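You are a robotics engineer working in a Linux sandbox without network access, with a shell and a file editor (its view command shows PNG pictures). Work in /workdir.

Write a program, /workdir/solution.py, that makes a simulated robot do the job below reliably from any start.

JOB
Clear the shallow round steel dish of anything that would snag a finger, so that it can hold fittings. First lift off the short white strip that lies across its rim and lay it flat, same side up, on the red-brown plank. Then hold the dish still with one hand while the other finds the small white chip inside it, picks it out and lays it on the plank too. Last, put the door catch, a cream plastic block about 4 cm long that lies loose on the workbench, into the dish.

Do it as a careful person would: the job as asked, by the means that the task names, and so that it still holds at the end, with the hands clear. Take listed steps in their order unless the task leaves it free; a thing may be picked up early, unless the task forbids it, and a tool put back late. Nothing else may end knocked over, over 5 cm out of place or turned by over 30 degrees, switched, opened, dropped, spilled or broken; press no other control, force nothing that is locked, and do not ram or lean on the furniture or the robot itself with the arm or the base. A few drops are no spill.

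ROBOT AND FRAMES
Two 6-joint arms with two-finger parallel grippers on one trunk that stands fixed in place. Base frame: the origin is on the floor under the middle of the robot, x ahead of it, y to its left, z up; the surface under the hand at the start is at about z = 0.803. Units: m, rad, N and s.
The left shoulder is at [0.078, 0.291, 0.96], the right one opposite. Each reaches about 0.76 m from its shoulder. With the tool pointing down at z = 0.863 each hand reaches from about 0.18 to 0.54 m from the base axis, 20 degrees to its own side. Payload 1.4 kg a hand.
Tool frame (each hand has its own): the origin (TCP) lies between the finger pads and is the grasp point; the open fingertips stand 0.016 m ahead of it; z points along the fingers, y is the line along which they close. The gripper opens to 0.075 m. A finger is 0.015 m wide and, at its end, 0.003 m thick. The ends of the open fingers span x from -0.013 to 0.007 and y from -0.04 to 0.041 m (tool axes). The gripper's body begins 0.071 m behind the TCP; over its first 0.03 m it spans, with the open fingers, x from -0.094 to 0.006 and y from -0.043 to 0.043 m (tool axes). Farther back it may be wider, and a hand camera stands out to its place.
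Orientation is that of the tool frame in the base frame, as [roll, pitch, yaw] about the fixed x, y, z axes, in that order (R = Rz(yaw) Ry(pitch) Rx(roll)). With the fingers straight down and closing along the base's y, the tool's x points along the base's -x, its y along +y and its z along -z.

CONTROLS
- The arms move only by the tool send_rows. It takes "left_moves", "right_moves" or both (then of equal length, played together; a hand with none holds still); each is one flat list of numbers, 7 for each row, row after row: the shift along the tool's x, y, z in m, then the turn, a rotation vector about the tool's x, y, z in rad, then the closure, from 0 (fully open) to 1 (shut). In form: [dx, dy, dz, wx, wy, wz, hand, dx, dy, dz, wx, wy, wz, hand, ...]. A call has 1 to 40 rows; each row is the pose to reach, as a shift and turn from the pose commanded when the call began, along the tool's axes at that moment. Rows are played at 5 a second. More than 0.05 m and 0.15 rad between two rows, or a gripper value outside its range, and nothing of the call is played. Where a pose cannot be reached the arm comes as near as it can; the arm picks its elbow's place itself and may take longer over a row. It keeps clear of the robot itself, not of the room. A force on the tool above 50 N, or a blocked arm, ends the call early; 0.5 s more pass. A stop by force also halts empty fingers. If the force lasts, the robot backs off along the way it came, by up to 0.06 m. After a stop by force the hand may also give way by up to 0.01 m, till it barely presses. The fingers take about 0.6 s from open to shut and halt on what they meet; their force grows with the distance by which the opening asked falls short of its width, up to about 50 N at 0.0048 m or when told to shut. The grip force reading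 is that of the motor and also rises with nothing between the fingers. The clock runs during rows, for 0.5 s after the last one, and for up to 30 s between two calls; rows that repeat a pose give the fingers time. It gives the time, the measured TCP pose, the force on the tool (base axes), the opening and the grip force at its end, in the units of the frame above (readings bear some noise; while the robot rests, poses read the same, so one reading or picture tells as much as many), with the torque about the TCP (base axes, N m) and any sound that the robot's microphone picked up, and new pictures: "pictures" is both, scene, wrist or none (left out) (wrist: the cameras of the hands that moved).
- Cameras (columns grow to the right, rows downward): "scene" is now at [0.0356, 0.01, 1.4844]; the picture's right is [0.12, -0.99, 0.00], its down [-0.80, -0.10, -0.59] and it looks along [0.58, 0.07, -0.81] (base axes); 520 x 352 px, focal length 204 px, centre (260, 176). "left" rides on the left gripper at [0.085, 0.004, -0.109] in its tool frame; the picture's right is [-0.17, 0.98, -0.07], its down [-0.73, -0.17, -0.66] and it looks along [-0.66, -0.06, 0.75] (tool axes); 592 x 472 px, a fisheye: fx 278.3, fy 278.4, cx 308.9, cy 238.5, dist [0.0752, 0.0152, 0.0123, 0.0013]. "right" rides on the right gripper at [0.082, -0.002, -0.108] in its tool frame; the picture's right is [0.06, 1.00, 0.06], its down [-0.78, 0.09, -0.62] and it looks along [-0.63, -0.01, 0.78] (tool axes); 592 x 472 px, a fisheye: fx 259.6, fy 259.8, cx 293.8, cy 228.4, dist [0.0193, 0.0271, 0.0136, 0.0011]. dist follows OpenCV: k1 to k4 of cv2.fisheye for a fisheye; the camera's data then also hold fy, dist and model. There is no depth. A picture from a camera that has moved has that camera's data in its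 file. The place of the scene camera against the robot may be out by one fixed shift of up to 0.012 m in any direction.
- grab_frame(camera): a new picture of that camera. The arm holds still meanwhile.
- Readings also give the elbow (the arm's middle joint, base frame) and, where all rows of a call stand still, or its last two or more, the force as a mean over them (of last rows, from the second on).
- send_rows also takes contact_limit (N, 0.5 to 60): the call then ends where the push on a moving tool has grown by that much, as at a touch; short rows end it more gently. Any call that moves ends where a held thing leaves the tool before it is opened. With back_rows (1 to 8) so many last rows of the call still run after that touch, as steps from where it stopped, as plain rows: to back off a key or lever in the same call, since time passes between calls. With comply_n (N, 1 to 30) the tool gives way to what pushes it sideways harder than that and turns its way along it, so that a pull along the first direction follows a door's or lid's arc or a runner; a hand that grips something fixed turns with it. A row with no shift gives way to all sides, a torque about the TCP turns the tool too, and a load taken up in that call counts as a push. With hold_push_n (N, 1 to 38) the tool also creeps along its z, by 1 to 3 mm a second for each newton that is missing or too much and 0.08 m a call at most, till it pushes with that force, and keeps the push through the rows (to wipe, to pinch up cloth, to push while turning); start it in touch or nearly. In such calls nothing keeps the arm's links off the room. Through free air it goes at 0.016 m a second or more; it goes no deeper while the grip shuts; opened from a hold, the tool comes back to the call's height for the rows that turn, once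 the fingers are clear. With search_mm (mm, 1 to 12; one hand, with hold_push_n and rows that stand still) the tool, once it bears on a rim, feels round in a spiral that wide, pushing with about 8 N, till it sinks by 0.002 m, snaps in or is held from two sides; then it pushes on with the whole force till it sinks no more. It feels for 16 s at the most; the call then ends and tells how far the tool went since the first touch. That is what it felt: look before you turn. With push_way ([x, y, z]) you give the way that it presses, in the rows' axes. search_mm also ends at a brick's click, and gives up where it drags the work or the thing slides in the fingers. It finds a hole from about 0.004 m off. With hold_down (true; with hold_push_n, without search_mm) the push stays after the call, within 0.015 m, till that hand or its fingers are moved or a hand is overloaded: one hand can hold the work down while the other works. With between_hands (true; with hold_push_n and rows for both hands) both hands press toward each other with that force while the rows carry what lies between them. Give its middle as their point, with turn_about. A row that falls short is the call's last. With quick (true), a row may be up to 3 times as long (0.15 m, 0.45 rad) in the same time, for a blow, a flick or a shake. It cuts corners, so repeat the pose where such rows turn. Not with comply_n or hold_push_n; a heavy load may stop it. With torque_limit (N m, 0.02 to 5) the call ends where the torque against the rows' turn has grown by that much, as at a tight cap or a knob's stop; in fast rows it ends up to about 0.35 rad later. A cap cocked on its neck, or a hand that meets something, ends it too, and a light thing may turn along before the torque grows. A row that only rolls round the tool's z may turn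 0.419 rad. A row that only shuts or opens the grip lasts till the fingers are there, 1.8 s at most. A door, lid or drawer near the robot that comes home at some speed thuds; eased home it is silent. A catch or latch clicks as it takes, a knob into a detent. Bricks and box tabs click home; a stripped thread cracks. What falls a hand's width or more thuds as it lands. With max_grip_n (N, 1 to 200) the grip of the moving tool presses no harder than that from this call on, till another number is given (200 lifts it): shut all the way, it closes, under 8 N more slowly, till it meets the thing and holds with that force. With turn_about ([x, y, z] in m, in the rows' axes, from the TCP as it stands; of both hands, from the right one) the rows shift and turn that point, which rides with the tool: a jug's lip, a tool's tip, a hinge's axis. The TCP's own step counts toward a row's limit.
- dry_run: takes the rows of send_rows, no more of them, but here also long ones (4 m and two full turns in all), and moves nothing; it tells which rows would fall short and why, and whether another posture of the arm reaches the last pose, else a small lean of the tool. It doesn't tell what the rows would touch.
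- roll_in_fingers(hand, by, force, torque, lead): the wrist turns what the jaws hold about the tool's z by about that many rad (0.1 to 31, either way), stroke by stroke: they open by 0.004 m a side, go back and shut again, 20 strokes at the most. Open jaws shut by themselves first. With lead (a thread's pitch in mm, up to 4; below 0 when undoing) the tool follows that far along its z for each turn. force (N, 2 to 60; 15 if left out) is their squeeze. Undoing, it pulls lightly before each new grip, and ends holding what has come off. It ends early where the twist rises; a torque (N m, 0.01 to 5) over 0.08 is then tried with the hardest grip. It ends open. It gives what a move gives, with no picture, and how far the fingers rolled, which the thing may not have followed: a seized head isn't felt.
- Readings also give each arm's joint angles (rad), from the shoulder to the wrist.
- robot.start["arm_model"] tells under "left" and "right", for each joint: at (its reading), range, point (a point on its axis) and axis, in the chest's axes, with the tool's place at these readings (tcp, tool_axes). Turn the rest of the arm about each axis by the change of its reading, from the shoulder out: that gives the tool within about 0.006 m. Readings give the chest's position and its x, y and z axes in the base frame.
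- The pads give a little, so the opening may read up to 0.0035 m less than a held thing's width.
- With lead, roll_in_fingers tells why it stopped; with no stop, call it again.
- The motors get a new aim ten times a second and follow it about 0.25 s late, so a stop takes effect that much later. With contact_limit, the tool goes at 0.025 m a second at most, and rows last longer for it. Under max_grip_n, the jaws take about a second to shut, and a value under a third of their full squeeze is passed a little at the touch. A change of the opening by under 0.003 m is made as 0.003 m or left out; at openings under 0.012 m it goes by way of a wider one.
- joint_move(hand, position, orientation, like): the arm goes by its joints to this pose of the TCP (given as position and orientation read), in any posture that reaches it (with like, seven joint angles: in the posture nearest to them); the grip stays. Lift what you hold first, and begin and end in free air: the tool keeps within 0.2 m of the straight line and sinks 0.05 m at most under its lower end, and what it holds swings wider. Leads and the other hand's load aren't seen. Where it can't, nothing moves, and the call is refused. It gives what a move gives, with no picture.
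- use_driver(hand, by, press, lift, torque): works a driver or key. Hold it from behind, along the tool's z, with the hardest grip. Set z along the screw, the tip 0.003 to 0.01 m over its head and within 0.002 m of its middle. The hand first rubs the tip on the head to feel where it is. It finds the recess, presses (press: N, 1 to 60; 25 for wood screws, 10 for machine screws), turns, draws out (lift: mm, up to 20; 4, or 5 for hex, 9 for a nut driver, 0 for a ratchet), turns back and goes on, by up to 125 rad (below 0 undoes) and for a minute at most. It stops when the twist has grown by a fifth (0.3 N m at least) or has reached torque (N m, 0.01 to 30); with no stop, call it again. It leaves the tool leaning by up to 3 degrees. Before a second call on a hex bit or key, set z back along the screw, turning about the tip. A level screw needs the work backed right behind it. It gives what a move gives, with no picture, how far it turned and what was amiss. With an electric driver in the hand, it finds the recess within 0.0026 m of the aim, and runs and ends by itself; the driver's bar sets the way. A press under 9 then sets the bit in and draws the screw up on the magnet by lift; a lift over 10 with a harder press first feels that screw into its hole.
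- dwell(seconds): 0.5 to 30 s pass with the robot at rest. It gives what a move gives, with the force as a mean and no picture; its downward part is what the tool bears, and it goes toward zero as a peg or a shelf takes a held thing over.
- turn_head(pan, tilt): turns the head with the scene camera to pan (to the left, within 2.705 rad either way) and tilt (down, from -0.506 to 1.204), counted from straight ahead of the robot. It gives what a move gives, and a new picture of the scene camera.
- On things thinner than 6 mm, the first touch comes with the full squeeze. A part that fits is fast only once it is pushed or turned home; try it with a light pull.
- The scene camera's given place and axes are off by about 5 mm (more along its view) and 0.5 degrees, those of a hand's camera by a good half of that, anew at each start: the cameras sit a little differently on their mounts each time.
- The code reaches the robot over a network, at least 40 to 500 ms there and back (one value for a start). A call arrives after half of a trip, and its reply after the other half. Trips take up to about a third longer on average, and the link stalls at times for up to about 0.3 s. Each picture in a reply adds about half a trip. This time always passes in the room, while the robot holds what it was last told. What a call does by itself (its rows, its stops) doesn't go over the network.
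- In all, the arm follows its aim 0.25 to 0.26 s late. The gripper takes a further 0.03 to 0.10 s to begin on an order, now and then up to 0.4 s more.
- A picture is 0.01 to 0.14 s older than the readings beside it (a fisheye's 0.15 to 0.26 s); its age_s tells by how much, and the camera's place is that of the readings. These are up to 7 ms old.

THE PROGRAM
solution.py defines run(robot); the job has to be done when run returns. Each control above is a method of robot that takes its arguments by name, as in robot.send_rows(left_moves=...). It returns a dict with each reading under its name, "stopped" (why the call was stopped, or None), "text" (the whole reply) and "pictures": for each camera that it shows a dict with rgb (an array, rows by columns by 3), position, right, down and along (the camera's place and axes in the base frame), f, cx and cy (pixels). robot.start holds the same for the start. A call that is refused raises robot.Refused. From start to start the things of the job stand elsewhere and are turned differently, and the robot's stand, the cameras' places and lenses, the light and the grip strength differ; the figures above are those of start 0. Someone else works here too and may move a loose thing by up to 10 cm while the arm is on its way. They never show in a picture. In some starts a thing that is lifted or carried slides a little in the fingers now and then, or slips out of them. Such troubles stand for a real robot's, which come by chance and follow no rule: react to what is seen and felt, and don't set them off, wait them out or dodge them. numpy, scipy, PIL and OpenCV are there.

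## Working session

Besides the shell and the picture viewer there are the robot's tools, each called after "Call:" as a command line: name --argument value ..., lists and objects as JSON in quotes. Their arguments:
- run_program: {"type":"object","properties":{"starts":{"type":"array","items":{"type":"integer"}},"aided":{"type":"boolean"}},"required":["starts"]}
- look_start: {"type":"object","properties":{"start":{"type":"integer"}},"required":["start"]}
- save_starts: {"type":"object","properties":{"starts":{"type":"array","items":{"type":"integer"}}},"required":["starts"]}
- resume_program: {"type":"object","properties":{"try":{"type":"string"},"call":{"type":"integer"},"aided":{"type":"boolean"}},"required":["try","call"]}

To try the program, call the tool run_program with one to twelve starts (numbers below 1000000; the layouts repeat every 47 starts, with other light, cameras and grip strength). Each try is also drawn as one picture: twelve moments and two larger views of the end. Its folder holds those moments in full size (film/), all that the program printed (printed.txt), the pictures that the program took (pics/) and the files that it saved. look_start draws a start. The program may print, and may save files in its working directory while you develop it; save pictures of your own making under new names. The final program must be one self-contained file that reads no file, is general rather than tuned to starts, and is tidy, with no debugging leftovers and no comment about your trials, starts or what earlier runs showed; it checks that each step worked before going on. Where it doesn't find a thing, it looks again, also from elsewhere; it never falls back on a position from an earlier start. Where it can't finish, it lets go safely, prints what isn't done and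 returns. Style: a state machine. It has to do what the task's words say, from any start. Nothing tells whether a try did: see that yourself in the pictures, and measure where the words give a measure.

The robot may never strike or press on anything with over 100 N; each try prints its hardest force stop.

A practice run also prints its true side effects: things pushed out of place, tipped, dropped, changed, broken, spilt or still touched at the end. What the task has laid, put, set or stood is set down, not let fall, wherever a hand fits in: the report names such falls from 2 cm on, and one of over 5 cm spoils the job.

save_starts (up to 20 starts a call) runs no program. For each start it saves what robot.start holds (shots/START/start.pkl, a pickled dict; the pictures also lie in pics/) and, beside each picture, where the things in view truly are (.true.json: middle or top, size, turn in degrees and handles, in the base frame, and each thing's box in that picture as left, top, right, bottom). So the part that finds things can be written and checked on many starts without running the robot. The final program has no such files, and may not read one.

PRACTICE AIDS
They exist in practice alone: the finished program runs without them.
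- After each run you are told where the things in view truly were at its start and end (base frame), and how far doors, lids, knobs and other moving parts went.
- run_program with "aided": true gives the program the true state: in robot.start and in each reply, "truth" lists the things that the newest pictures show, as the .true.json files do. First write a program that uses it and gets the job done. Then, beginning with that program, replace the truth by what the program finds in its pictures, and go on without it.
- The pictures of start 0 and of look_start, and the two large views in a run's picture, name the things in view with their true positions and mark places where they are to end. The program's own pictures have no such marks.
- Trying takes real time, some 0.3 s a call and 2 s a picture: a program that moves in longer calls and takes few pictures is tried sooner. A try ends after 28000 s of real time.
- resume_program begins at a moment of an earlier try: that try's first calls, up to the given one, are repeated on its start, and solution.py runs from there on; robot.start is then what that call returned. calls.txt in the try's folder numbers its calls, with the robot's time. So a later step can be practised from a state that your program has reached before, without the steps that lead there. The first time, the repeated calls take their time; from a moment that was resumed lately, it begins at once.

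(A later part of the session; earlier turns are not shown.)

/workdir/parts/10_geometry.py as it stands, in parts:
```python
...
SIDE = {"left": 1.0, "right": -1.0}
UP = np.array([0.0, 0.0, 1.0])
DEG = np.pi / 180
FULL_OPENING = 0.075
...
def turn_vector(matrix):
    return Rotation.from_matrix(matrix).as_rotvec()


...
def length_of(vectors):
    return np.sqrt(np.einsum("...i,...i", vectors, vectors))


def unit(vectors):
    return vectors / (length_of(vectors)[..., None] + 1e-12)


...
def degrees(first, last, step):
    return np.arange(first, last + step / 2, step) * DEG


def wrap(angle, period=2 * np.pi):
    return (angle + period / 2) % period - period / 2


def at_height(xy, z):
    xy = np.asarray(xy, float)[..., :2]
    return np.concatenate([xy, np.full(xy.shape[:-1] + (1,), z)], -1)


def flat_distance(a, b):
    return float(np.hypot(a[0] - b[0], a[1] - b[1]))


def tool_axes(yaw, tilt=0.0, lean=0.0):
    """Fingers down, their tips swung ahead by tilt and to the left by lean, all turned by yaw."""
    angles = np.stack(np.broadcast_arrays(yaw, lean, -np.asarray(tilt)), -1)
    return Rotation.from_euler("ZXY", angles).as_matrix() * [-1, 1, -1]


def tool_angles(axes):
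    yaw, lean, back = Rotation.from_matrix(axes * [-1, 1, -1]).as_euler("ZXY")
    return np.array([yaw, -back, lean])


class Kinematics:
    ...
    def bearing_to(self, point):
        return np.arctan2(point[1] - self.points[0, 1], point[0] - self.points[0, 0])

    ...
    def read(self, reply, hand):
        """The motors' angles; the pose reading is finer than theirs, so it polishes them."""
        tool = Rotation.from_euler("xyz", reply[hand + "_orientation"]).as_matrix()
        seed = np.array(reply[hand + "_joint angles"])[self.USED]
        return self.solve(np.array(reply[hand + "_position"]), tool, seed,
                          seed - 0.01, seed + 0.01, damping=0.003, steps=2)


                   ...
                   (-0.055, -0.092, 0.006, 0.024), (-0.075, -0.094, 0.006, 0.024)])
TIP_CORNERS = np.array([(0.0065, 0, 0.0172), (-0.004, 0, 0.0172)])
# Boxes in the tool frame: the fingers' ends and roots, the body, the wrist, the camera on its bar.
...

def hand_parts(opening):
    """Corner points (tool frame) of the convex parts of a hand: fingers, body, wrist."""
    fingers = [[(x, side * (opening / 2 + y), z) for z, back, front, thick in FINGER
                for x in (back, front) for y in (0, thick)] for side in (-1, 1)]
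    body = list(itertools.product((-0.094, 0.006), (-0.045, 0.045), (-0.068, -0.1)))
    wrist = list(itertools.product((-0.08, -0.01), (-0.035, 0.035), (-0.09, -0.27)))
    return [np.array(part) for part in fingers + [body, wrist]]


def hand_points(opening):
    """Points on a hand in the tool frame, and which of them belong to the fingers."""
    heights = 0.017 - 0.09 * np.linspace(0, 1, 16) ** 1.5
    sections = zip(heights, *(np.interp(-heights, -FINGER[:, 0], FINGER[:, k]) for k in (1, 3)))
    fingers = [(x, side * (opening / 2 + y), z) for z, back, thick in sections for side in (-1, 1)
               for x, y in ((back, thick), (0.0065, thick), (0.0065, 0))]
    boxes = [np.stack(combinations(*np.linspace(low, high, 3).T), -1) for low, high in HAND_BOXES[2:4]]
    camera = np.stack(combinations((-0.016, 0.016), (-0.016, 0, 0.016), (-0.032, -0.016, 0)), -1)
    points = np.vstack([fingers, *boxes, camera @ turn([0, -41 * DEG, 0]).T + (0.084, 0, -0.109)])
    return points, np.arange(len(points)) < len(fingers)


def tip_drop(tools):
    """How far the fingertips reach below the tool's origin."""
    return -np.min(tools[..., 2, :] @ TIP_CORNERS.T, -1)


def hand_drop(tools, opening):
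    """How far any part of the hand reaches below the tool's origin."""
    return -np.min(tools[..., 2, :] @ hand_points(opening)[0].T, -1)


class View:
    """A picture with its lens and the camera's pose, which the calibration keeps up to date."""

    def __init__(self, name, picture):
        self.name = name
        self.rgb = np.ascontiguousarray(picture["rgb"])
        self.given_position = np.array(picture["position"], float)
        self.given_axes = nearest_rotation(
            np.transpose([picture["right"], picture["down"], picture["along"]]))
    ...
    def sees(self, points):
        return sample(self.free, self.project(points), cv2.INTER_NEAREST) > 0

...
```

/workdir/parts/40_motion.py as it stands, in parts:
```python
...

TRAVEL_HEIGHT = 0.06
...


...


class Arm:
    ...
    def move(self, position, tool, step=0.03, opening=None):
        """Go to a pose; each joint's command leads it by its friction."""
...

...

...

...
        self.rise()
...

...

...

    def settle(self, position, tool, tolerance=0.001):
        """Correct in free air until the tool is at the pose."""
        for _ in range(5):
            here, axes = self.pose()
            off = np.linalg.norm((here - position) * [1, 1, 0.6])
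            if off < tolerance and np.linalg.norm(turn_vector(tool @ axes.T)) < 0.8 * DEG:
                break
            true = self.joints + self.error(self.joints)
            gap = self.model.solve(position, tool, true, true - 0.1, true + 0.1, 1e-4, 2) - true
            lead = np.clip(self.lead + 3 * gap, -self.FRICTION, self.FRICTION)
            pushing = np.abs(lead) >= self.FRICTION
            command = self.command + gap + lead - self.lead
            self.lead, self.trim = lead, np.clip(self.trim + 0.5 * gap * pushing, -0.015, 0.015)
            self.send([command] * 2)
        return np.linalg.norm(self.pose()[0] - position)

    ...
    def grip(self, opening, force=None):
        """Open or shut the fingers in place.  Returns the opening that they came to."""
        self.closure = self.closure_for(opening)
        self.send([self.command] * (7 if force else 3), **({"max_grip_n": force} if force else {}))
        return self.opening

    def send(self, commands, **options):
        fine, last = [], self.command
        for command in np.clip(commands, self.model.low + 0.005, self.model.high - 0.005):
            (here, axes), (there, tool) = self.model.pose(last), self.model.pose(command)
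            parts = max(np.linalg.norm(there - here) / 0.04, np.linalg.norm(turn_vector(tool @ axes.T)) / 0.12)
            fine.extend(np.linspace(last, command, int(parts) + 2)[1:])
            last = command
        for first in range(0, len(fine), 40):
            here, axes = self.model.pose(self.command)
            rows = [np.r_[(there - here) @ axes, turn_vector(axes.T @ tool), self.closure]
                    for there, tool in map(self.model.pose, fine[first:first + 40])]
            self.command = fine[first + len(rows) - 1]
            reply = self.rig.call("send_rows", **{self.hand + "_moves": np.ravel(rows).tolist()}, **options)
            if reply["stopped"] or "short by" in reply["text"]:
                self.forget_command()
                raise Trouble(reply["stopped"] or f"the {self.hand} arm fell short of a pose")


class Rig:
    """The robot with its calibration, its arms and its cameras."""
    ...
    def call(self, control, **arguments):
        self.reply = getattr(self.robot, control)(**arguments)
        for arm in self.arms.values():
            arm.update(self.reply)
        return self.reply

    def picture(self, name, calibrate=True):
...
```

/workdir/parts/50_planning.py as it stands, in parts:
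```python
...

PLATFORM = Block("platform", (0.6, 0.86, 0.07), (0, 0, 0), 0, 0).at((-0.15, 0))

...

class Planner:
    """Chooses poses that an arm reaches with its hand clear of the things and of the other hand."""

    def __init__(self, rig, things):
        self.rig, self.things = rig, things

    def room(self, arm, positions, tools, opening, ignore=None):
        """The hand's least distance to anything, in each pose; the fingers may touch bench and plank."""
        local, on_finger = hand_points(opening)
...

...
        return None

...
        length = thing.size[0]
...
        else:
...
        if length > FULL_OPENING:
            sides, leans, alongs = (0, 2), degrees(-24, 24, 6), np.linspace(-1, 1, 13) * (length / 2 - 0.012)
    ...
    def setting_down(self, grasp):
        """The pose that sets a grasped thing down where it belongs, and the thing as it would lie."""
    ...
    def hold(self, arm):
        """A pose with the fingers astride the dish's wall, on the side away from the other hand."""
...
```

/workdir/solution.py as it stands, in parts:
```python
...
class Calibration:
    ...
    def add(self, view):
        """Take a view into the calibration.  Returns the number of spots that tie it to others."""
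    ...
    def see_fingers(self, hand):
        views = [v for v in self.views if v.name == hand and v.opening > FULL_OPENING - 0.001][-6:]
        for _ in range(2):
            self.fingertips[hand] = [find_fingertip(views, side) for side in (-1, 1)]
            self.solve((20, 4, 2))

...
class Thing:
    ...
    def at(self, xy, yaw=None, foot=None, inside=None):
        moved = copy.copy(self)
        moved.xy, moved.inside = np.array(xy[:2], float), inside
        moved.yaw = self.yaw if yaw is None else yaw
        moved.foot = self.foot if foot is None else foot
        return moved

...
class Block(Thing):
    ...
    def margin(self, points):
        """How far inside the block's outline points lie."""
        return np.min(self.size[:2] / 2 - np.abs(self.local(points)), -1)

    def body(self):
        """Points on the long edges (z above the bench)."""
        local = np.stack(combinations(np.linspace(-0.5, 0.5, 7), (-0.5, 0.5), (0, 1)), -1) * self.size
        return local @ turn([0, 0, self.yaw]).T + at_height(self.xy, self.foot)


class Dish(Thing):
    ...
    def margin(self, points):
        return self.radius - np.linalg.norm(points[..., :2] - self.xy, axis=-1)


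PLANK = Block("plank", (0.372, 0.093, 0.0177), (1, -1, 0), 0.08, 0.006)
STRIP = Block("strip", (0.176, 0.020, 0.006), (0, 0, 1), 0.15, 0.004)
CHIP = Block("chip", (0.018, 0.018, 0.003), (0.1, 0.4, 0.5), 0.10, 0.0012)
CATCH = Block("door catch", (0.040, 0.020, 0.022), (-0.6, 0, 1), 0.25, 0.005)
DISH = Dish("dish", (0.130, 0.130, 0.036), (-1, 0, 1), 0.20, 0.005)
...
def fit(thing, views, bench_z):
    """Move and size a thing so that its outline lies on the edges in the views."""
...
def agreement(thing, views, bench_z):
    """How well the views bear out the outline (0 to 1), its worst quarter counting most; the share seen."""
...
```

```bash
cd /workdir && df -h . | tail -1 && python - <<'EOF'
p='parts/50_planning.py';s=open(p).read()
s=s.replace('''    def grasps(self, arm, thing, level):
        """Yields grasps across a block, the fingertips at that level above the bench."""
        length = thing.size[0]
''','''    def grasp(self, arm, thing):
        """The best grasp with which the thing can also be set down where it belongs."""
        tried = set()
        for grasp in self.grasps(arm, thing):
            attitude = (grasp.width, *np.round(tool_angles(grasp.tool)[1:], 2))
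            if attitude not in tried and self.setting_down(grasp):
                return grasp
            tried.add(attitude)
        return None

    def grasps(self, arm, thing):
        """Yields grasps across a block."""
        length = thing.size[0]
        if thing.foot > 0.025:
            level = thing.foot - 0.005
        else:
            level = max(thing.foot, thing.top - 0.017)
''')
open(p,'w').write(s)

p='parts/40_motion.py';s=open(p).read()
s=s.replace('''class Stopped(Exception):
    """A move ended before its last row."""
''','''TRAVEL_HEIGHT = 0.06
CARRY_HEIGHT = 0.048


class Trouble(Exception):
    """A step did not work out."""
''').replace("raise Stopped(","raise Trouble(")
s=s.replace('''    def settle(self''','''    def raised(self, position, tool, height):
        """The position at which the whole hand is at least so high above the bench."""
        return at_height(position, max(position[2], self.rig.bench_z + height + hand_drop(tool, self.opening)))

    def rise(self, height=TRAVEL_HEIGHT, step=0.015):
        position, tool = self.pose()
        above = self.raised(position, tool, height)
        if above[2] > position[2] + 0.004:
            self.move(above, tool, step)

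    def travel(self, position, tool, opening=FULL_OPENING):
        """Go over the things to a pose, or to above it if it lies among them."""
        self.rise()
        self.move(self.raised(position, tool, TRAVEL_HEIGHT), tool, opening=opening)

    def park(self):
        """Swing out to the side, high over the bench and out of the scene camera's way."""
        side = SIDE[self.hand]
        if side * self.pose()[0][1] < 0.45 or self.pose()[0][2] < 0.97:
            self.travel(np.array([0.33, 0.29 * side, 0.99]), tool_axes(0.0, 15 * DEG))
        self.move(np.array([0.17, 0.5 * side, 1.0]), tool_axes(55 * DEG * side, 10 * DEG))

    def leave_park(self):
        if SIDE[self.hand] * self.model.bearing_to(self.pose()[0]) > 55 * DEG:
            self.move(np.array([0.33, 0.29 * SIDE[self.hand], 0.99]), tool_axes(0.0, 15 * DEG))

    def settle(self''')
open(p,'w').write(s)

# hand shape belongs with the geometry
p='parts/50_planning.py';s=open(p).read()
s=s.replace("TRAVEL_HEIGHT = 0.06\n","")
a=s.index("TIP_CORNERS =");b=s.index("PLATFORM =");consts=s[a:b];s=s[:a]+s[b:]
a=s.index("def hand_points");b=s.index("class Planner");funcs=s[a:b];s=s[:a]+s[b:]
open(p,'w').write(s)
p='parts/10_geometry.py';s=open(p).read()
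s=s.replace("\n\ndef hand_parts(",consts+"\n\ndef hand_parts(").replace("class View:",funcs+"class View:")
open(p,'w').write(s)
p='parts/40_motion.py';s=open(p).read()
s=s.replace('''        self.rise()
        self.move(self.raised(''','''        self.rise()
        self.leave_park()
        self.move(self.raised(''')
open(p,'w').write(s)
EOF
cat > parts/60_finding.py <<'EOF'
# ----------------------------------------------------------------- finding

BENCH_LOW, BENCH_HIGH = np.array([0.22, -0.52]), np.array([0.76, 0.42])
# Calibration poses of the left hand, mirrored for the right: x, y, height, then yaw, tilt, lean in degrees.
CALIBRATION_POSES = [(0.42, 0.28, 0.18, 0, 8, 0), (0.44, 0.22, 0.12, 35, 5, -12),
                     (0.45, 0.12, 0.13, -90, 0, 0), (0.50, 0.08, 0.15, -100, 10, 30),
                     (0.52, 0.00, 0.15, -35, 38, 0), (0.46, 0.05, 0.17, -30, 15, 0)]
GOOD_MERIT = 0.55


class Finder:
    """Keeps track of where the things lie."""

    def __init__(self, rig, planner):
        self.rig, self.planner, self.things = rig, planner, planner.things
        self.recent = []

    def calibrate(self, arm):
        side = SIDE[arm.hand]
        for x, y, height, yaw, tilt, lean in CALIBRATION_POSES:
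            arm.travel(np.array([x, side * y, self.rig.bench_z + height]),
                       tool_axes(side * yaw * DEG, tilt * DEG, side * lean * DEG))
            self.rig.picture(arm.hand)
        self.rig.calibration.see_fingers(arm.hand)

    def rested(self, thing):
        """The thing at the height of what lies under its middle."""
        if thing.name in (DISH.name, PLANK.name):
            return thing
        dish, plank = self.things[DISH.name], self.things[PLANK.name]
        if dish.margin(thing.xy) > 0:
            if thing.size[0] > dish.size[0]:
                return thing.at(thing.xy, foot=dish.top)
            return thing.at(thing.xy, foot=dish.FLOOR, inside=dish)
        return thing.at(thing.xy, foot=plank.top if plank.margin(thing.xy) > 0 else 0.0)

    def spot(self, thing, views, low, high, count=3):
        """The places between two corners where the views show the thing, best first."""
        rated = []
        for merit, found in candidates(thing, views, self.rig.bench_z, low, high, count):
            rested = self.rested(found)
            if rested.foot != found.foot:
                reach = 0.004 + 1.2 * abs(rested.foot - found.foot)
                merit, found = candidates(rested, views, self.rig.bench_z,
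                                          found.xy - reach, found.xy + reach, 1)[0]
            rated.append((merit, found))
        return [found for merit, found in sorted(rated, key=lambda entry: -entry[0]) if merit > GOOD_MERIT]

    def spot_near(self, thing, views, reach, count=2):
        return self.spot(self.rested(thing), views, thing.xy - reach, thing.xy + reach, count)

    def look_at(self, arm, thing, earlier=()):
        pose = self.planner.view(arm, thing, earlier)
        if pose is None:
            return None
        arm.travel(*pose)
        self.recent.append(self.rig.picture(arm.hand))
        return self.recent[-1]

    def shows_well(self, view, thing):
        middle = at_height(thing.xy, self.rig.bench_z + thing.top)
        ray = middle - view.position
        return length_of(ray) < 0.3 and unit(ray)[2] < -0.8 and view.sees(middle)

    def examine(self, arm, thing):
        """The thing as measured from two sides with the hand's camera; None if it is not there."""
        ready = [view for view in self.recent[-2:] if view.name == arm.hand and self.shows_well(view, thing)]
        views = []
        for reach in (0.035, 0.01):
            view = ready.pop() if ready else self.look_at(arm, thing, views)
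            found = view and self.spot_near(thing, [view], reach)
            if not found:
                return None
            views, thing = views + [view], found[0]
        return fit(thing, views, self.rig.bench_z)

    def guesses(self, arm, kind):
        """Yields places to examine: where the thing was, what shows around there, then all the bench."""
        last = self.things.get(kind.name)
        if last:
            yield self.rested(last)
            for view in self.recent[-1:]:
                yield from self.spot(last.at(last.xy, foot=0.0), [view], last.xy - 0.14, last.xy + 0.14)
        arm.park()
        yield from self.spot(kind, [self.rig.picture("scene", calibrate=False)], BENCH_LOW, BENCH_HIGH, 5)
        for y, x in itertools.product((-0.3, -0.15, 0.0, 0.15, 0.3), (0.38, 0.55)):
            middle = np.array([x, y])
            view = self.look_at(arm, PLANK.at(middle))
            if view:
                yield from self.spot(kind, [view], middle - 0.14, middle + 0.14)

    def find(self, arm, kind):
        for guess in self.guesses(arm, kind):
            found = self.examine(arm, guess)
            if found:
                self.things[kind.name] = found
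                return found
        raise Trouble(f"the {kind.name} was not found")

    def still_there(self, view, kind):
        """False if the view shows the thing's place without the thing."""
        thing = self.things[kind.name]
        if agreement(thing, [view], self.rig.bench_z)[1] < 0.4:
            return True
        seen = fit(thing, [view], self.rig.bench_z)
        return agreement(seen, [view], self.rig.bench_z)[0] > 0.3 and flat_distance(seen.xy, thing.xy) < 0.008


EOF
cat > parts/70_job.py <<'EOF'
# --------------------------------------------------------------------- job

class Job:
    """The state machine.  Each state is a method that returns the next one or raises Trouble."""

    TRIES = 6

    def __init__(self, robot):
        self.rig = Rig(robot)
        self.left, self.right = self.rig.arms["left"], self.rig.arms["right"]
        self.things = {}
        self.planner = Planner(self.rig, self.things)
        self.finder = Finder(self.rig, self.planner)
        self.grasp, self.holding_dish, self.done = None, False, set()

    def run(self):
        state, troubles = self.survey, Counter()
        while state:
            try:
                state = state()
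            except (Trouble, self.rig.robot.Refused) as trouble:
                print(f"{state.__name__}: {trouble}")
                return

    # States

    def survey(self):
        for arm in self.rig.arms.values():
            arm.rise(0.15)
            arm.park()
        self.rig.call("turn_head", pan=0.0, tilt=1.0)
        scene = self.rig.picture("scene")
        for arm in (self.left, self.right):
            self.finder.calibrate(arm)
            if arm is self.left:
                arm.park()
        for kind in (PLANK, DISH):
            for guess in self.finder.spot(kind, [scene], BENCH_LOW, BENCH_HIGH)[:1]:
                self.things[kind.name] = guess
            self.finder.find(self.right, kind)
        dish = self.things[DISH.name]
        self.things[STRIP.name], self.things[CHIP.name] = STRIP.at(dish.xy), CHIP.at(dish.xy)
        for guess in self.finder.spot(CATCH, [scene], BENCH_LOW, BENCH_HIGH, 5):
            if dish.margin(guess.xy) < -0.035:
                self.things.setdefault(CATCH.name, guess)
        return self.take_strip

    def take_strip(self):
        self.finder.find(self.right, DISH)
        self.take(self.right, STRIP)
        return self.lay_strip

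    def lay_strip(self):
        self.set_down(PLANK)
        self.check(self.right, STRIP, PLANK)
        return self.hold_dish

    def hold_dish(self):
        arm = self.left
        self.finder.find(arm, DISH)
        position, tool = self.planner.hold(arm)
        before = position - 0.022 * tool[:, 2]
        arm.travel(before, tool, 0.03)
        self.confirm(arm, DISH)
        arm.move(before, tool, 0.015)
        arm.settle(before, tool)
        arm.move(position, tool, 0.008)
        arm.settle(position, tool)
        self.finder.recent.clear()
        self.holding_dish = True
        arm.grip(0.0, 10)
        return self.take_chip

    def take_chip(self):
        self.finder.find(self.right, DISH)
        self.take(self.right, CHIP)
        return self.lay_chip

    def lay_chip(self):
        self.set_down(PLANK)
        self.check(self.right, CHIP, PLANK)
        return self.free_dish

    def free_dish(self):
        arm = self.left
        arm.grip(0.03)
        self.holding_dish = False
        position, tool = arm.pose()
        arm.move(position - 0.025 * tool[:, 2], tool, 0.01)
        self.finder.recent.clear()
        return self.take_catch

    def take_catch(self):
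        self.finder.find(self.left, DISH)
        self.take(self.left, CATCH)
        return self.put_catch

    def put_catch(self):
        self.set_down(DISH)
        self.check(self.left, CATCH, DISH)
        return self.finish

    def finish(self):
        for arm in self.rig.arms.values():
            arm.park()

    # What the states are made of

    def confirm(self, arm, kind):
        if not self.finder.still_there(self.rig.picture(arm.hand), kind):
            raise Trouble(f"the {kind.name} has moved")

    def take(self, arm, kind):
        thing = self.finder.find(arm, kind)
        grasp = self.planner.grasp(arm, thing)
        if grasp is None:
            raise Trouble(f"the {kind.name} is out of reach")
        arm.travel(grasp.position, grasp.tool, grasp.opening)
        self.confirm(arm, kind)
        above = arm.raised(grasp.position, grasp.tool, thing.top + 0.006)
        arm.move(above, grasp.tool, 0.015)
        arm.settle(above, grasp.tool)
        self.finder.recent.clear()
        press = 0.003 if thing.size[2] < 0.01 and thing.foot < 0.025 else 0.0
        arm.move(grasp.position - press * UP, grasp.tool, 0.005)
        arm.grip(0.0, 20)
        self.grasp = grasp
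        self.check_grip()
        arm.move(grasp.position + (CARRY_HEIGHT - thing.foot) * UP, grasp.tool, 0.01)
        self.check_grip()

    def check_grip(self):
        if abs(self.grasp.arm.opening - self.grasp.width) > 0.008:
            raise Trouble(f"the {self.grasp.thing.name} is not in the fingers")

    def set_down(self, support):
        arm = self.grasp.arm
        position, tool, laid = self.planner.setting_down(self.grasp)
        arm.move(at_height(position, self.grasp.position[2] + CARRY_HEIGHT - self.grasp.thing.foot), tool, 0.02)
        self.confirm(arm, support)
        self.check_grip()
        arm.move(position + 0.008 * UP, tool, 0.01)
        arm.settle(position + 0.008 * UP, tool, 0.002)
        arm.move(position - 0.002 * UP, tool, 0.004)
        arm.grip(arm.opening + 0.012)
        self.grasp, self.things[laid.name] = None, laid
        arm.rise(step=0.01)

    def check(self, arm, kind, support):
        thing = self.finder.find(arm, kind)
        if self.things[support.name].margin(thing.body()).min() < 0.002:
            raise Trouble(f"the {kind.name} does not lie within the {support.name}")
        self.done.add(kind.name)


def run(robot):
    Job(robot).run()
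EOF
cat > dev/hooks.py <<'EOF'


# ======== development hooks (never part of the final file)
import pickle, time, traceback
np.set_printoptions(precision=1, suppress=True, linewidth=200)
DEV = dict(log=[], views=[], calls=[], truth={}, n=0, events=[], rig=None)
def say(*a): DEV['log'].append(' '.join(str(x) for x in a))
def tdesc(t): return '%s xy %s yaw %.1f size %s foot %.1f' % (t.name, t.xy * 1000, t.yaw / DEG, t.size * 1000, t.foot * 1000)
def terr(t):
    T = DEV['truth'].get(t.name.split()[-1])
    return '' if T is None else ' ERR %s yaw %.1f' % ((t.xy - T['centre'][:2]) * 1000, wrap(t.yaw / DEG - T['yaw'], 90))
class Rec:
    def __init__(s, robot): s.r, s.start, s.Refused = robot, robot.start, robot.Refused; s.note(robot.start)
    def note(s, r):
        T = r.get('truth') or []
        for t in (T['things'] if isinstance(T, dict) else T):
            k = t['name'].split()[-1]
            if t['name'] not in ('short trim strip', 'hardwood plank', 'steel parts dish', 'plastic chip', 'door catch'): continue
            old = DEV['truth'].get(k)
            if old is None or any(old[f] != t[f] for f in ('centre', 'yaw', 'tilt')): say('      TRUTH', k, t['centre'], t['yaw'], 'tilt', t['tilt'], t['foot_top_z'], t['size'] if old is None else '')
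            DEV['truth'][k] = t
    def __getattr__(s, n):
        f = getattr(s.r, n)
        def g(**k):
            DEV['n'] += 1
            r = f(**k); s.note(r)
            DEV['calls'].append((n, k, {a: b for a, b in r.items() if a != 'pictures'}))
            nt = [l for l in r['text'].split('\n') if l and not l.startswith(('left_', 'right_', 'chest', 'head', 'time')) and 'joints allow' not in l]
            if nt and n != 'grab_frame': say('   #%d NOTE' % DEV['n'], r.get('stopped'), nt)
            return r
        return g
def wrap_method(cls, name, after):
    f = getattr(cls, name)
    def g(self, *a, **k):
        out = f(self, *a, **k); after(self, out, *a, **k); return out
    g.__name__ = name
    setattr(cls, name, g)
def _moved(tag):
    def after(arm, out, position, tool, *a, **k):
        p, R = arm.pose(); r = arm.rig.reply
        say('   #%d %s %s to %s h %.1f ang %s err %s %s F %s w %.1f t %.0f' % (DEV['n'], tag, arm.hand[0], position[:2] * 1000, (position[2] - tip_drop(tool) - arm.rig.bench_z) * 1000, tool_angles(tool) / DEG, (p - position) * 1000, turn_vector(R @ tool.T) / DEG, r[arm.hand + '_ft_force'], arm.opening * 1000, r['time_s']))
    return after
wrap_method(Arm, 'move', _moved('move')); wrap_method(Arm, 'settle', _moved('settle'))
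wrap_method(Arm, 'grip', lambda arm, out, *a, **k: say('   #%d grip' % DEV['n'], arm.hand[0], np.round(a, 4).tolist(), 'w %.1f' % (arm.opening * 1000), 'gf', arm.rig.reply[arm.hand + '_grasp_force'], 'F', arm.rig.reply[arm.hand + '_ft_force'], 'at', arm.pose()[0] * 1000))
def _pic(rig, v, name, *a, **k):
    c = rig.calibration; DEV['rig'] = rig; v.number = DEV['n']; v.truth = dict(DEV['truth']); DEV['views'].append(v)
    ties = sum(len(r[0]) for p, r in c.matches.items() if c.views[p[0]] is v)
    say('   #%d pic' % DEV['n'], name, 'ties', ties, 'bench %.1f' % (c.bench_z * 1000), '' if name == 'scene' else 'play %s' % np.round(np.ones(6) * v.play / DEG, 2).tolist())
wrap_method(Rig, 'picture', _pic)
_candidates = candidates
def candidates(thing, views, *a, **k):
    out = _candidates(thing, views, *a, **k)
    say('      cand', [v.number for v in views], thing.name, ' | '.join('%.2f %s %.0f f%.0f' % (m, np.round(t.xy * 1000), t.yaw / DEG, t.foot * 1000) for m, t in out))
    return out
def _found(f, t, arm, kind, *a, **k):
    say('   FOUND', tdesc(t), terr(t)); DEV['events'].append(('found', DEV['n'], dict(vars(t), inside=None)))
wrap_method(Finder, 'find', _found)
def _still(f, out, view, kind):
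    t = f.things[kind.name]; s = fit(t, [view], f.rig.bench_z)
    say('      still', kind.name, out, 'before %.2f %.2f after %.2f %.2f' % (*agreement(t, [view], f.rig.bench_z), *agreement(s, [view], f.rig.bench_z)), 'shift', (s.xy - t.xy) * 1000)
wrap_method(Finder, 'still_there', _still)
def _state(name):
    f = getattr(Job, name)
    def g(self):
        say('== %s  call %d cpu %.0f' % (name, DEV['n'], time.process_time()))
        try: return f(self)
        except Exception as e: say('!! TROUBLE', name, repr(e)); raise
    g.__name__ = name
    setattr(Job, name, g)
for _n in 'survey take_strip lay_strip hold_dish take_chip lay_chip free_dish take_catch put_catch review finish recover give_up'.split():
    if hasattr(Job, _n): _state(_n)
_run = run
def run(robot):
    try: _run(Rec(robot))
    except Exception: say(traceback.format_exc()); print(traceback.format_exc()[-600:])
    finally:
        open('dev.txt', 'w').write('\n'.join(DEV['log']) + '\n')
        keep = lambda v: {k: (np.packbits(x) if k == 'free' else x) for k, x in vars(v).items() if k not in ('rgb', 'logs')}
        c = DEV['rig'] and DEV['rig'].calibration
        pickle.dump(dict(views=[keep(v) for v in DEV['views']], calls=DEV['calls'], events=DEV['events'], values=c and c.values), open('dev.pkl', 'wb'))
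EOF
cat > dev/build.sh <<'EOF'
#!/bin/sh
# build.sh [final] : writes solution.py (with the development hooks unless "final")
cd /workdir
if [ "$1" = final ]; then cat parts/*.py > solution.py; else cat parts/*.py dev/hooks.py $@ > solution.py; fi
python -c "import ast;ast.parse(open('solution.py').read())" && wc -l solution.py
EOF
chmod +x dev/build.sh; dev/build.sh
```

```text
/dev/vda        252G  2.8G   79G   4% /
1489 solution.py
```

Call:
run_program --starts '[1]' --aided true

```text
start 1: the program ran to its end; ended at 170 s after 81 calls; force stops 1, the hardest at 62 N; side effects: dish was pushed out of place; the hand isn't clear of chip; picture: runs/006_start1/film.png
truly, at the start (base frame, m): short trim strip middle [0.489, -0.009, 0.837], turned 94.0 degrees; hardwood plank middle [0.574, -0.303, 0.808], turned -13.0 degrees; steel parts dish middle [0.489, -0.009, 0.817], turned 94.0 degrees; plastic chip middle [0.491, -0.032, 0.805], turned 94.0 degrees; door catch middle [0.354, 0.211, 0.809], turned -95.0 degrees
truly, at the end (base frame, m): short trim strip middle [0.572, -0.302, 0.819], turned -13.0 degrees; hardwood plank middle [0.574, -0.303, 0.808], turned -13.0 degrees; steel parts dish middle [0.462, -0.088, 0.817], turned 16.0 degrees; plastic chip middle [0.44, -0.093, 0.805], turned 16.0 degrees; door catch middle [0.354, 0.211, 0.809], turned -95.0 degrees; screw tub middle [0.479, -0.635, 0.842], turned 93.0 degrees; hand brush middle [0.719, -0.745, 0.838], turned 104.0 degrees; edge band strip middle [0.808, 0.032, 0.804], turned 131.0 degrees; steel tube offcut middle [0.868, -0.115, 0.823], turned 144.0 degrees; sanding pad middle [0.805, 0.107, 0.815], turned 94.0 degrees
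hold_dish: stopped in row 18 (left hand): the force on the tool passed its limit at 62 N (the readings are from after the stop); the commanded pose is now the measured one
```

```bash
cd /workdir && cut -c1-220 runs/006_start1/dev.txt
```

```text
      TRUTH strip [0.489, -0.009, 0.837] 94.0 tilt 0 [0.834, 0.84] [0.172, 0.02, 0.006]
      TRUTH plank [0.574, -0.303, 0.808] -13.0 tilt 0 [0.799, 0.816] [0.387, 0.091, 0.017]
      TRUTH dish [0.489, -0.009, 0.817] 94.0 tilt 0 [0.799, 0.834] [0.131, 0.128, 0.035]
      TRUTH chip [0.491, -0.032, 0.805] 94.0 tilt 0 [0.803, 0.806] [0.019, 0.019, 0.003]
      TRUTH catch [0.354, 0.211, 0.809] -95.0 tilt 0 [0.799, 0.82] [0.019, 0.038, 0.021]
== survey  call 0 cpu 0
   #1 move l to [330. 290.] h 171.7 ang [-0. 15.  0.] err [-0.4 -1.1 -0.5] [0. 0. 0.] F [3.2, 0.1, 2.0] w 75.0 t 3
   #2 move l to [170. 500.] h 181.9 ang [55. 10.  0.] err [ 0.5 -2.6  1.4] [ 0.2 -0.1 -0.3] F [2.5, 1.4, 0.9] w 75.0 t 6
   #3 move r to [ 330. -290.] h 171.7 ang [-0. 15.  0.] err [-0.2 -1.   1.2] [ 0.   0.  -0.1] F [5.0, 1.6, 2.4] w 75.0 t 8
   #4 move r to [ 170. -500.] h 181.9 ang [-55.  10.   0.] err [-0.5  1.1  0.3] [-0.2  0.   0.1] F [2.4, -2.0, 0.8] w 75.0 t 12
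   #6 pic scene ties 0 bench 800.0 
   #7 move l to [330. 290.] h 171.7 ang [-0. 15.  0.] err [-0.1  0.2 -0.8] [0.2 0.1 0.5] F [-0.4, 0.6, -0.3] w 75.0 t 17
   #8 move l to [420. 280.] h 162.1 ang [-0.  8.  0.] err [-0.2 -1.2  0.9] [-0.1 -0.   0.2] F [-4.9, 0.5, -2.1] w 75.0 t 19
   #9 pic left ties 44 bench 806.5 play [0.0, 0.0, 0.0, -0.0, 0.01, -0.01]
   #10 move l to [440. 220.] h 102.7 ang [ 35.   5. -12.] err [-1.5  1.4  0.5] [0.1 0.1 0.1] F [8.4, 0.2, 2.0] w 75.0 t 22
   #11 pic left ties 106 bench 808.3 play [-0.0, 0.02, 0.02, 0.06, 0.13, -0.07]
   #12 move l to [450. 120.] h 112.8 ang [-90.  -0.   0.] err [-0.4  0.5 -2.3] [-0.   0.4  0.1] F [6.7, -3.5, 0.8] w 75.0 t 29
   #13 pic left ties 124 bench 808.7 play [0.0, 0.01, 0.0, 0.0, 0.1, -0.02]
   #14 move l to [500.  80.] h 134.4 ang [-100.   10.   30.] err [-1.7  0.  -1.8] [ 0.2  0.4 -0.1] F [3.2, -2.2, 1.2] w 75.0 t 32
   #15 pic left ties 188 bench 805.9 play [0.03, -0.01, -0.01, -0.03, 0.15, -0.23]
   #16 move l to [520.   0.] h 132.4 ang [-35.  38.   0.] err [-0.8  1.1 -4.4] [-0.1  0.7  0.2] F [6.3, -2.2, 0.8] w 75.0 t 37
   #17 pic left ties 215 bench 805.0 play [-0.05, -0.02, -0.0, -0.02, 0.18, -0.28]
   #18 move l to [460.  50.] h 151.7 ang [-30.  15.   0.] err [-1.1 -0.5  0.9] [ 0.1 -0.2 -0. ] F [-7.1, 3.7, -2.7] w 75.0 t 39
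   #19 pic left ties 213 bench 807.0 play [0.01, -0.04, -0.02, -0.05, 0.26, -0.14]
   #20 move l to [330. 290.] h 171.8 ang [-0. 15.  0.] err [-1.5 -0.7 -0.1] [-0.2 -0.2 -0. ] F [2.2, -0.5, 0.6] w 75.0 t 44
   #21 move l to [170. 500.] h 182.0 ang [55. 10.  0.] err [ 1.4 -0.2 -0.3] [ 0.  -0.2 -0. ] F [1.8, 0.6, 0.8] w 75.0 t 47
   #22 move r to [ 330. -290.] h 171.8 ang [-0. 15.  0.] err [ 1.1 -1.8 -1.6] [-0.1  0.1 -0.2] F [0.3, -0.4, 0.0] w 75.0 t 51
   #23 move r to [ 420. -280.] h 162.1 ang [-0.  8.  0.] err [-1.5  0.9  1.6] [0.2 0.1 0.1] F [-6.0, -0.7, -2.2] w 75.0 t 52
   #24 pic right ties 149 bench 799.9 play [0.0, -0.0, -0.0, -0.0, -0.06, -0.02]
   #25 move r to [ 440. -220.] h 102.7 ang [-35.   5.  12.] err [-0.7 -0.6 -1.2] [-0.   0.2 -0. ] F [2.5, -0.5, 0.2] w 75.0 t 56
   #26 pic right ties 259 bench 800.0 play [0.01, 0.01, 0.0, 0.03, 0.06, -0.04]
   #27 move r to [ 450. -120.] h 112.8 ang [90. -0.  0.] err [-0.4 -0.7 -1.8] [-0.2  0.3 -0.1] F [-2.2, -1.6, -2.5] w 75.0 t 63
   #28 pic right ties 247 bench 799.3 play [-0.02, 0.04, 0.02, -0.01, 0.14, 0.04]
   #29 move r to [500. -80.] h 134.4 ang [100.  10. -30.] err [-1.   1.1 -1.2] [-0.2  0.4  0.1] F [5.1, 2.8, 2.0] w 75.0 t 66
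   #30 pic right ties 238 bench 799.3 play [0.02, 0.12, 0.06, -0.01, -0.08, -0.3]
   #31 move r to [520.  -0.] h 132.4 ang [35. 38.  0.] err [ 1.4 -1.5 -1.6] [-0.   0.3 -0.1] F [2.4, 1.3, -0.7] w 75.0 t 70
   #32 pic right ties 249 bench 799.6 play [-0.01, 0.0, 0.01, 0.01, 0.03, -0.33]
   #33 move r to [460. -50.] h 151.7 ang [30. 15.  0.] err [-1.3  0.9  1.7] [-0.1 -0.   0.2] F [-1.6, 0.0, 0.2] w 75.0 t 73
   #34 pic right ties 228 bench 800.3 play [0.06, -0.04, -0.01, 0.04, 0.23, -0.12]
      cand [6] plank 1.00 [ 567. -297.] 167 f0 | 0.25 [ 577. -433.] 64 f0 | 0.25 [ 516. -285.] 168 f0
   #35 move r to [ 529.6 -269. ] h 148.7 ang [ 80.4 -10.  -15. ] err [-1.2  0.8 -4.2] [ 0.2  0.4 -0.2] F [6.4, 2.9, 1.1] w 75.0 t 77
   #36 pic right ties 218 bench 798.8 play [0.08, -0.05, -0.02, 0.09, -0.39, 0.24]
      cand [36] plank 0.97 [ 568. -298.] 168 f0 | 0.12 [ 546. -329.] 149 f0
   #37 move r to [ 527.2 -311.9] h 150.5 ang [100.2   0.  -15. ] err [-2.  -1.3 -1.6] [-0.6  0.2  0.1] F [-0.1, 1.0, -0.5] w 75.0 t 79
   #38 pic right ties 188 bench 798.5 play [0.02, -0.04, -0.01, 0.1, -0.48, 0.21]
      cand [38] plank 0.94 [ 569. -298.] 168 f0 | 0.93 [ 569. -298.] 168 f0
   FOUND plank xy [ 568.4 -298.8] yaw 167.5 size [381.9  90.6  17.7] foot 0.0  ERR [-5.6  4.2] yaw 0.5
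      cand [6] dish 0.83 [482.  -6.] -0 f0 | 0.20 [744. 135.] 0 f0 | 0.14 [509. 358.] -0 f0
   #39 move r to [445.5  14.1] h 101.1 ang [114.9 -10.  -15. ] err [ 2.2 -3.1  1.3] [-0.2 -0.  -0.1] F [-3.3, -6.3, -1.5] w 75.0 t 84
   #40 pic right ties 264 bench 798.1 play [-0.05, 0.13, 0.09, 0.14, 0.41, -0.16]
      cand [40] dish 0.87 [484.  -6.] 0 f0 | 0.08 [447. -43.] -0 f0
      TRUTH strip [0.478, -0.08, 0.837] 18.0 tilt 0 [0.834, 0.84] 
      TRUTH dish [0.481, -0.08, 0.817] 18.0 tilt 0 [0.799, 0.834] 
      TRUTH chip [0.458, -0.087, 0.805] 18.0 tilt 0 [0.803, 0.806] 
   #42 move r to [479.9 -44.3] h 101.9 ang [-65.3 -10.   15. ] err [-0.6  3.   0.4] [ 0.4 -0.   0.4] F [5.0, 1.8, 0.2] w 75.0 t 94
   #43 pic right ties 246 bench 797.8 play [-0.04, -0.04, -0.01, 0.14, 0.28, -0.19]
      cand [43] dish 0.09 [497. -16.] -0 f0 | 0.08 [478. -21.] -0 f0
      cand [43] dish 0.79 [475. -75.] -0 f0 | 0.10 [398. -46.] -0 f0 | 0.10 [617. 110.] 0 f0
      cand [43] dish 0.79 [475. -75.] -0 f0 | 0.18 [ 454. -103.] 0 f0
      cand [40] dish 0.02 [455. -83.] -0 f0 | 0.01 [465. -75.] 0 f0
   #44 move r to [ 330. -290.] h 173.9 ang [-0. 15.  0.] err [0.6 3.5 1.1] [ 0.3 -0.3  0.2] F [3.1, 0.4, 2.0] w 75.0 t 99
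   #45 move r to [ 170. -500.] h 184.1 ang [-55.  10.   0.] err [-0.  -0.5  0.3] [-0.3 -0.1  0.3] F [1.1, -0.9, 1.7] w 75.0 t 103
   #46 pic scene ties 0 bench 797.8 
      cand [46] dish 0.88 [474. -76.] -0 f0 | 0.20 [744. 134.] 0 f0 | 0.15 [744. 319.] -0 f0 | 0.14 [619. 132.] 0 f0 | 0.13 [509. 357.] -0 f0
      cand [43] dish 0.79 [475. -75.] 0 f0 | 0.18 [ 454. -103.] -0 f0
      cand [40] dish 0.02 [456. -81.] 0 f0 | 0.01 [466. -76.] 0 f0
   #47 move r to [ 330. -290.] h 173.9 ang [-0. 15.  0.] err [ 0.6 -1.2 -0.5] [ 0.1  0.2 -0.8] F [-3.0, -1.0, -2.2] w 75.0 t 106
   #48 move r to [ 392.2 -317. ] h 154.8 ang [-60. -10.   0.] err [-0.5  3.2 -0.4] [-0.2  0.2  0.8] F [-5.3, 1.4, -2.9] w 75.0 t 110
   #49 pic right ties 141 bench 797.8 play [-0.03, -0.06, -0.07, -0.21, -0.36, 0.19]
      cand [49] dish 0.12 [ 273. -186.] -0 f0 | 0.04 [ 477. -166.] -0 f0 | 0.02 [ 448. -416.] -0 f0
   #50 move r to [ 516.3 -327.2] h 150.6 ang [-80. -10.  15.] err [-0.2  0.5 -2.3] [-0.4  0.3  0.3] F [-9.8, 3.0, -3.1] w 75.0 t 113
   #51 pic right ties 264 bench 797.9 play [-0.04, -0.18, -0.1, 0.12, -0.46, 0.22]
      cand [51] dish 0.03 [ 689. -217.] 0 f0 | 0.02 [ 625. -420.] 0 f0 | 0.01 [ 514. -435.] -0 f0
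   #52 move r to [ 387.4 -169.6] h 154.7 ang [-74.9 -10.    0. ] err [ 0.5 -2.  -3. ] [-0.6  0.1 -0.3] F [4.7, 0.1, 1.3] w 75.0 t 116
   #53 pic right ties 238 bench 798.0 play [-0.06, 0.04, 0.03, 0.05, 0.26, 0.04]
      cand [53] dish 0.88 [475. -76.] 0 f0 | 0.17 [ 439. -142.] -0 f0 | 0.06 [395. -45.] -0 f0
      cand [53] dish 0.88 [475. -76.] -0 f0 | 0.22 [ 454. -101.] -0 f0
   #54 move r to [ 487.2 -106.8] h 104.1 ang [-71.7 -10.    0. ] err [ 1.   1.1 -0.9] [ 0.2  0.1 -0.3] F [-4.1, -2.1, 0.3] w 75.0 t 119
   #55 pic right ties 269 bench 798.2 play [-0.1, -0.14, -0.08, 0.17, 0.33, 0.02]
      cand [55] dish 0.88 [475. -76.] 0 f0 | 0.88 [475. -76.] 0 f0
   FOUND dish xy [474.9 -76.4] yaw 0.0 size [129.4 129.4  35.8] foot 0.0  ERR [-6.1  3.6] yaw -18.0
      cand [6] door catch 0.79 [497.  65.] 68 f0 | 0.76 [356. 217.] 1 f0 | 0.59 [570. 337.] 90 f0 | 0.38 [661. 187.] 118 f0 | 0.33 [512. -75.] 96 f0
      cand [6] door catch 0.33 [509. -75.] 95 f4
== take_strip  call 55 cpu 9
      cand [55] dish 0.88 [475. -76.] -0 f0 | 0.23 [450. -98.] 0 f0
      cand [53] dish 0.88 [475. -77.] 0 f0 | 0.88 [475. -77.] -0 f0
   FOUND dish xy [474.9 -76.4] yaw 0.0 size [129.4 129.4  35.8] foot 0.0  ERR [-6.1  3.6] yaw -18.0
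      cand [55] strip 0.74 [472. -76.] 18 f36 | 0.39 [ 471. -102.] 85 f36
      cand [53] strip 0.94 [472. -76.] 18 f36 | 0.94 [472. -76.] 18 f36
   FOUND strip xy [472.3 -76.2] yaw 17.8 size [171.4  20.    6. ] foot 35.8  ERR [-5.7  3.8] yaw -0.2
   #56 move r to [471.3 -76.5] h 59.8 ang [17.8 15.   0. ] err [-0.6  0.6 -4.6] [-0.2  0.6 -0. ] F [6.4, 2.9, 0.8] w 37.9 t 125
   #57 pic right ties 212 bench 798.4 play [-0.05, 0.04, 0.01, -0.07, 0.31, -0.19]
      still strip True before 1.00 1.00 after 1.00 1.00 shift [-1.1 -0.3]
   #58 move r to [471.3 -76.5] h 47.6 ang [17.8 15.   0. ] err [-0.5  1.4 -1.5] [-0.   0.2  0.3] F [7.9, 5.1, 0.6] w 37.9 t 126
   #60 settle r to [471.3 -76.5] h 47.6 ang [17.8 15.   0. ] err [-0.2  0.1  1.2] [ 0.  -0.1  0.1] F [-1.7, -0.8, -1.3] w 37.9 t 128
   #61 move r to [471.3 -76.5] h 30.6 ang [17.8 15.   0. ] err [1.3 0.4 3.6] [ 0.2 -0.3 -0.1] F [0.4, 0.2, 2.0] w 37.9 t 130
      TRUTH strip [0.478, -0.081, 0.837] 17.0 tilt 0 [0.834, 0.84] 
   #62 grip r [0.0, 20.0] w 18.9 gf 19.5 F [1.1, 1.9, 0.7] at [473.1 -77.2 847. ]
      TRUTH strip [0.476, -0.083, 0.85] 17.0 tilt 0 [0.847, 0.854] 
   #63 move r to [471.3 -76.5] h 42.7 ang [17.8 15.   0. ] err [ 0.2 -2.9  1.5] [-0.   0.  -0.2] F [-5.5, -4.1, -1.2] w 18.9 t 134
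== lay_strip  call 63 cpu 9
      TRUTH strip [0.574, -0.297, 0.854] -13.0 tilt 1 [0.851, 0.857] 
   #64 move r to [ 567.4 -298.6] h 42.7 ang [-12.5  15.    0. ] err [0.6 2.4 1.1] [-0.3 -0.1  0.3] F [-8.3, 0.9, -0.8] w 18.9 t 139
   #65 pic right ties 77 bench 798.7 play [0.02, -0.22, -0.13, -0.1, -0.35, 0.19]
      still plank True before 1.00 0.40 after 1.00 0.42 shift [1.8 0.2]
      TRUTH strip [0.573, -0.3, 0.834] -13.0 tilt 0 [0.831, 0.837] 
   #66 move r to [ 567.4 -298.6] h 25.2 ang [-12.5  15.    0. ] err [0.9 1.4 2. ] [ 0.1 -0.3  0. ] F [-3.7, 1.2, 0.6] w 18.9 t 140
      TRUTH strip [0.57, -0.303, 0.83] -13.0 tilt 1 [0.826, 0.834] 
      TRUTH strip [0.573, -0.303, 0.831] -13.0 tilt 0 [0.827, 0.834] 
      TRUTH strip [0.572, -0.304, 0.831] -13.0 tilt 1 [0.827, 0.834] 
      TRUTH strip [0.571, -0.302, 0.829] -13.0 tilt 1 [0.825, 0.832] 
   #70 settle r to [ 567.4 -298.6] h 25.2 ang [-12.5  15.    0. ] err [-1.   0.  -1.8] [ 0.1  0.1 -0.1] F [6.5, -0.9, -0.8] w 18.9 t 144
      TRUTH strip [0.572, -0.302, 0.822] -13.0 tilt 0 [0.819, 0.825] 
   #71 move r to [ 567.4 -298.6] h 15.2 ang [-12.5  15.    0. ] err [-0.6  0.5  0.1] [ 0.1 -0.1  0. ] F [-1.7, -0.2, 1.8] w 18.9 t 146
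      TRUTH strip [0.572, -0.302, 0.819] -13.0 tilt 0 [0.816, 0.822] 
   #72 grip r [0.0309] w 30.9 gf 0.0 F [-2.5, -0.4, -0.1] at [ 567.  -298.   832.5]
   #73 move r to [ 567. -298.] h 59.8 ang [-12.5  15.2   0.1] err [-0.8  2.5 -2.8] [0.1 0.4 0.3] F [-0.2, -0.3, -3.0] w 30.9 t 149
   #74 move r to [ 545.7 -330.7] h 118.9 ang [-79.9 -10.   15. ] err [-1.2  4.4 -4. ] [-0.4  0.7  0.6] F [7.2, -2.3, 1.4] w 75.0 t 154
   #75 pic right ties 237 bench 798.8 play [-0.03, -0.1, -0.05, 0.05, -0.42, 0.18]
      cand [75] strip 1.00 [ 566. -297.] 167 f18 | 1.00 [ 566. -297.] 167 f18
   #76 move r to [ 553.5 -380.9] h 64.6 ang [-99.7 -10.    0. ] err [0.4 1.9 2.1] [-0.6 -0.2  0.3] F [-2.2, 1.5, 0.3] w 75.0 t 156
   #77 pic right ties 115 bench 798.3 play [-0.03, -0.06, 0.01, 0.27, -0.4, 0.34]
      cand [77] strip 1.00 [ 567. -298.] 167 f18 | 0.42 [ 563. -297.] 167 f18
   FOUND strip xy [ 566.8 -297.7] yaw 167.4 size [171.1  20.    6. ] foot 17.7  ERR [-5.2  4.3] yaw 0.4
== hold_dish  call 77 cpu 10
   #78 move l to [330. 290.] h 173.4 ang [-0. 15.  0.] err [1.9 2.  0.8] [-0.1 -0.1  0.5] F [-2.1, 1.3, -1.3] w 75.0 t 160
   #79 move l to [480.  -47.2] h 113.4 ang [ 57.8 -10.  -15. ] err [ 1.7 -1.8  2.6] [-0.4 -0.4  0.2] F [0.4, 0.4, 1.9] w 75.0 t 165
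   #80 pic left ties 238 bench 798.1 play [-0.07, -0.04, -0.0, 0.11, 0.62, -0.12]
      cand [80] dish 1.00 [475. -77.] -0 f0 | 0.10 [449. -98.] 0 f0
      TRUTH dish [0.462, -0.088, 0.817] 16.0 tilt 0 [0.799, 0.834] 
      TRUTH chip [0.44, -0.093, 0.805] 16.0 tilt 0 [0.803, 0.806] 
   #81 NOTE stopped in row 18 (left hand): the force on the tool passed its limit at 62 N (the readings are from after the stop); the commanded pose is now the measured one ['stops so far: 1, the hardest at 62 N', 'stopp
!! TROUBLE hold_dish Trouble('stopped in row 18 (left hand): the force on the tool passed its limit at 62 N (the readings are from after the stop); the commanded pose is now the measured one')
```

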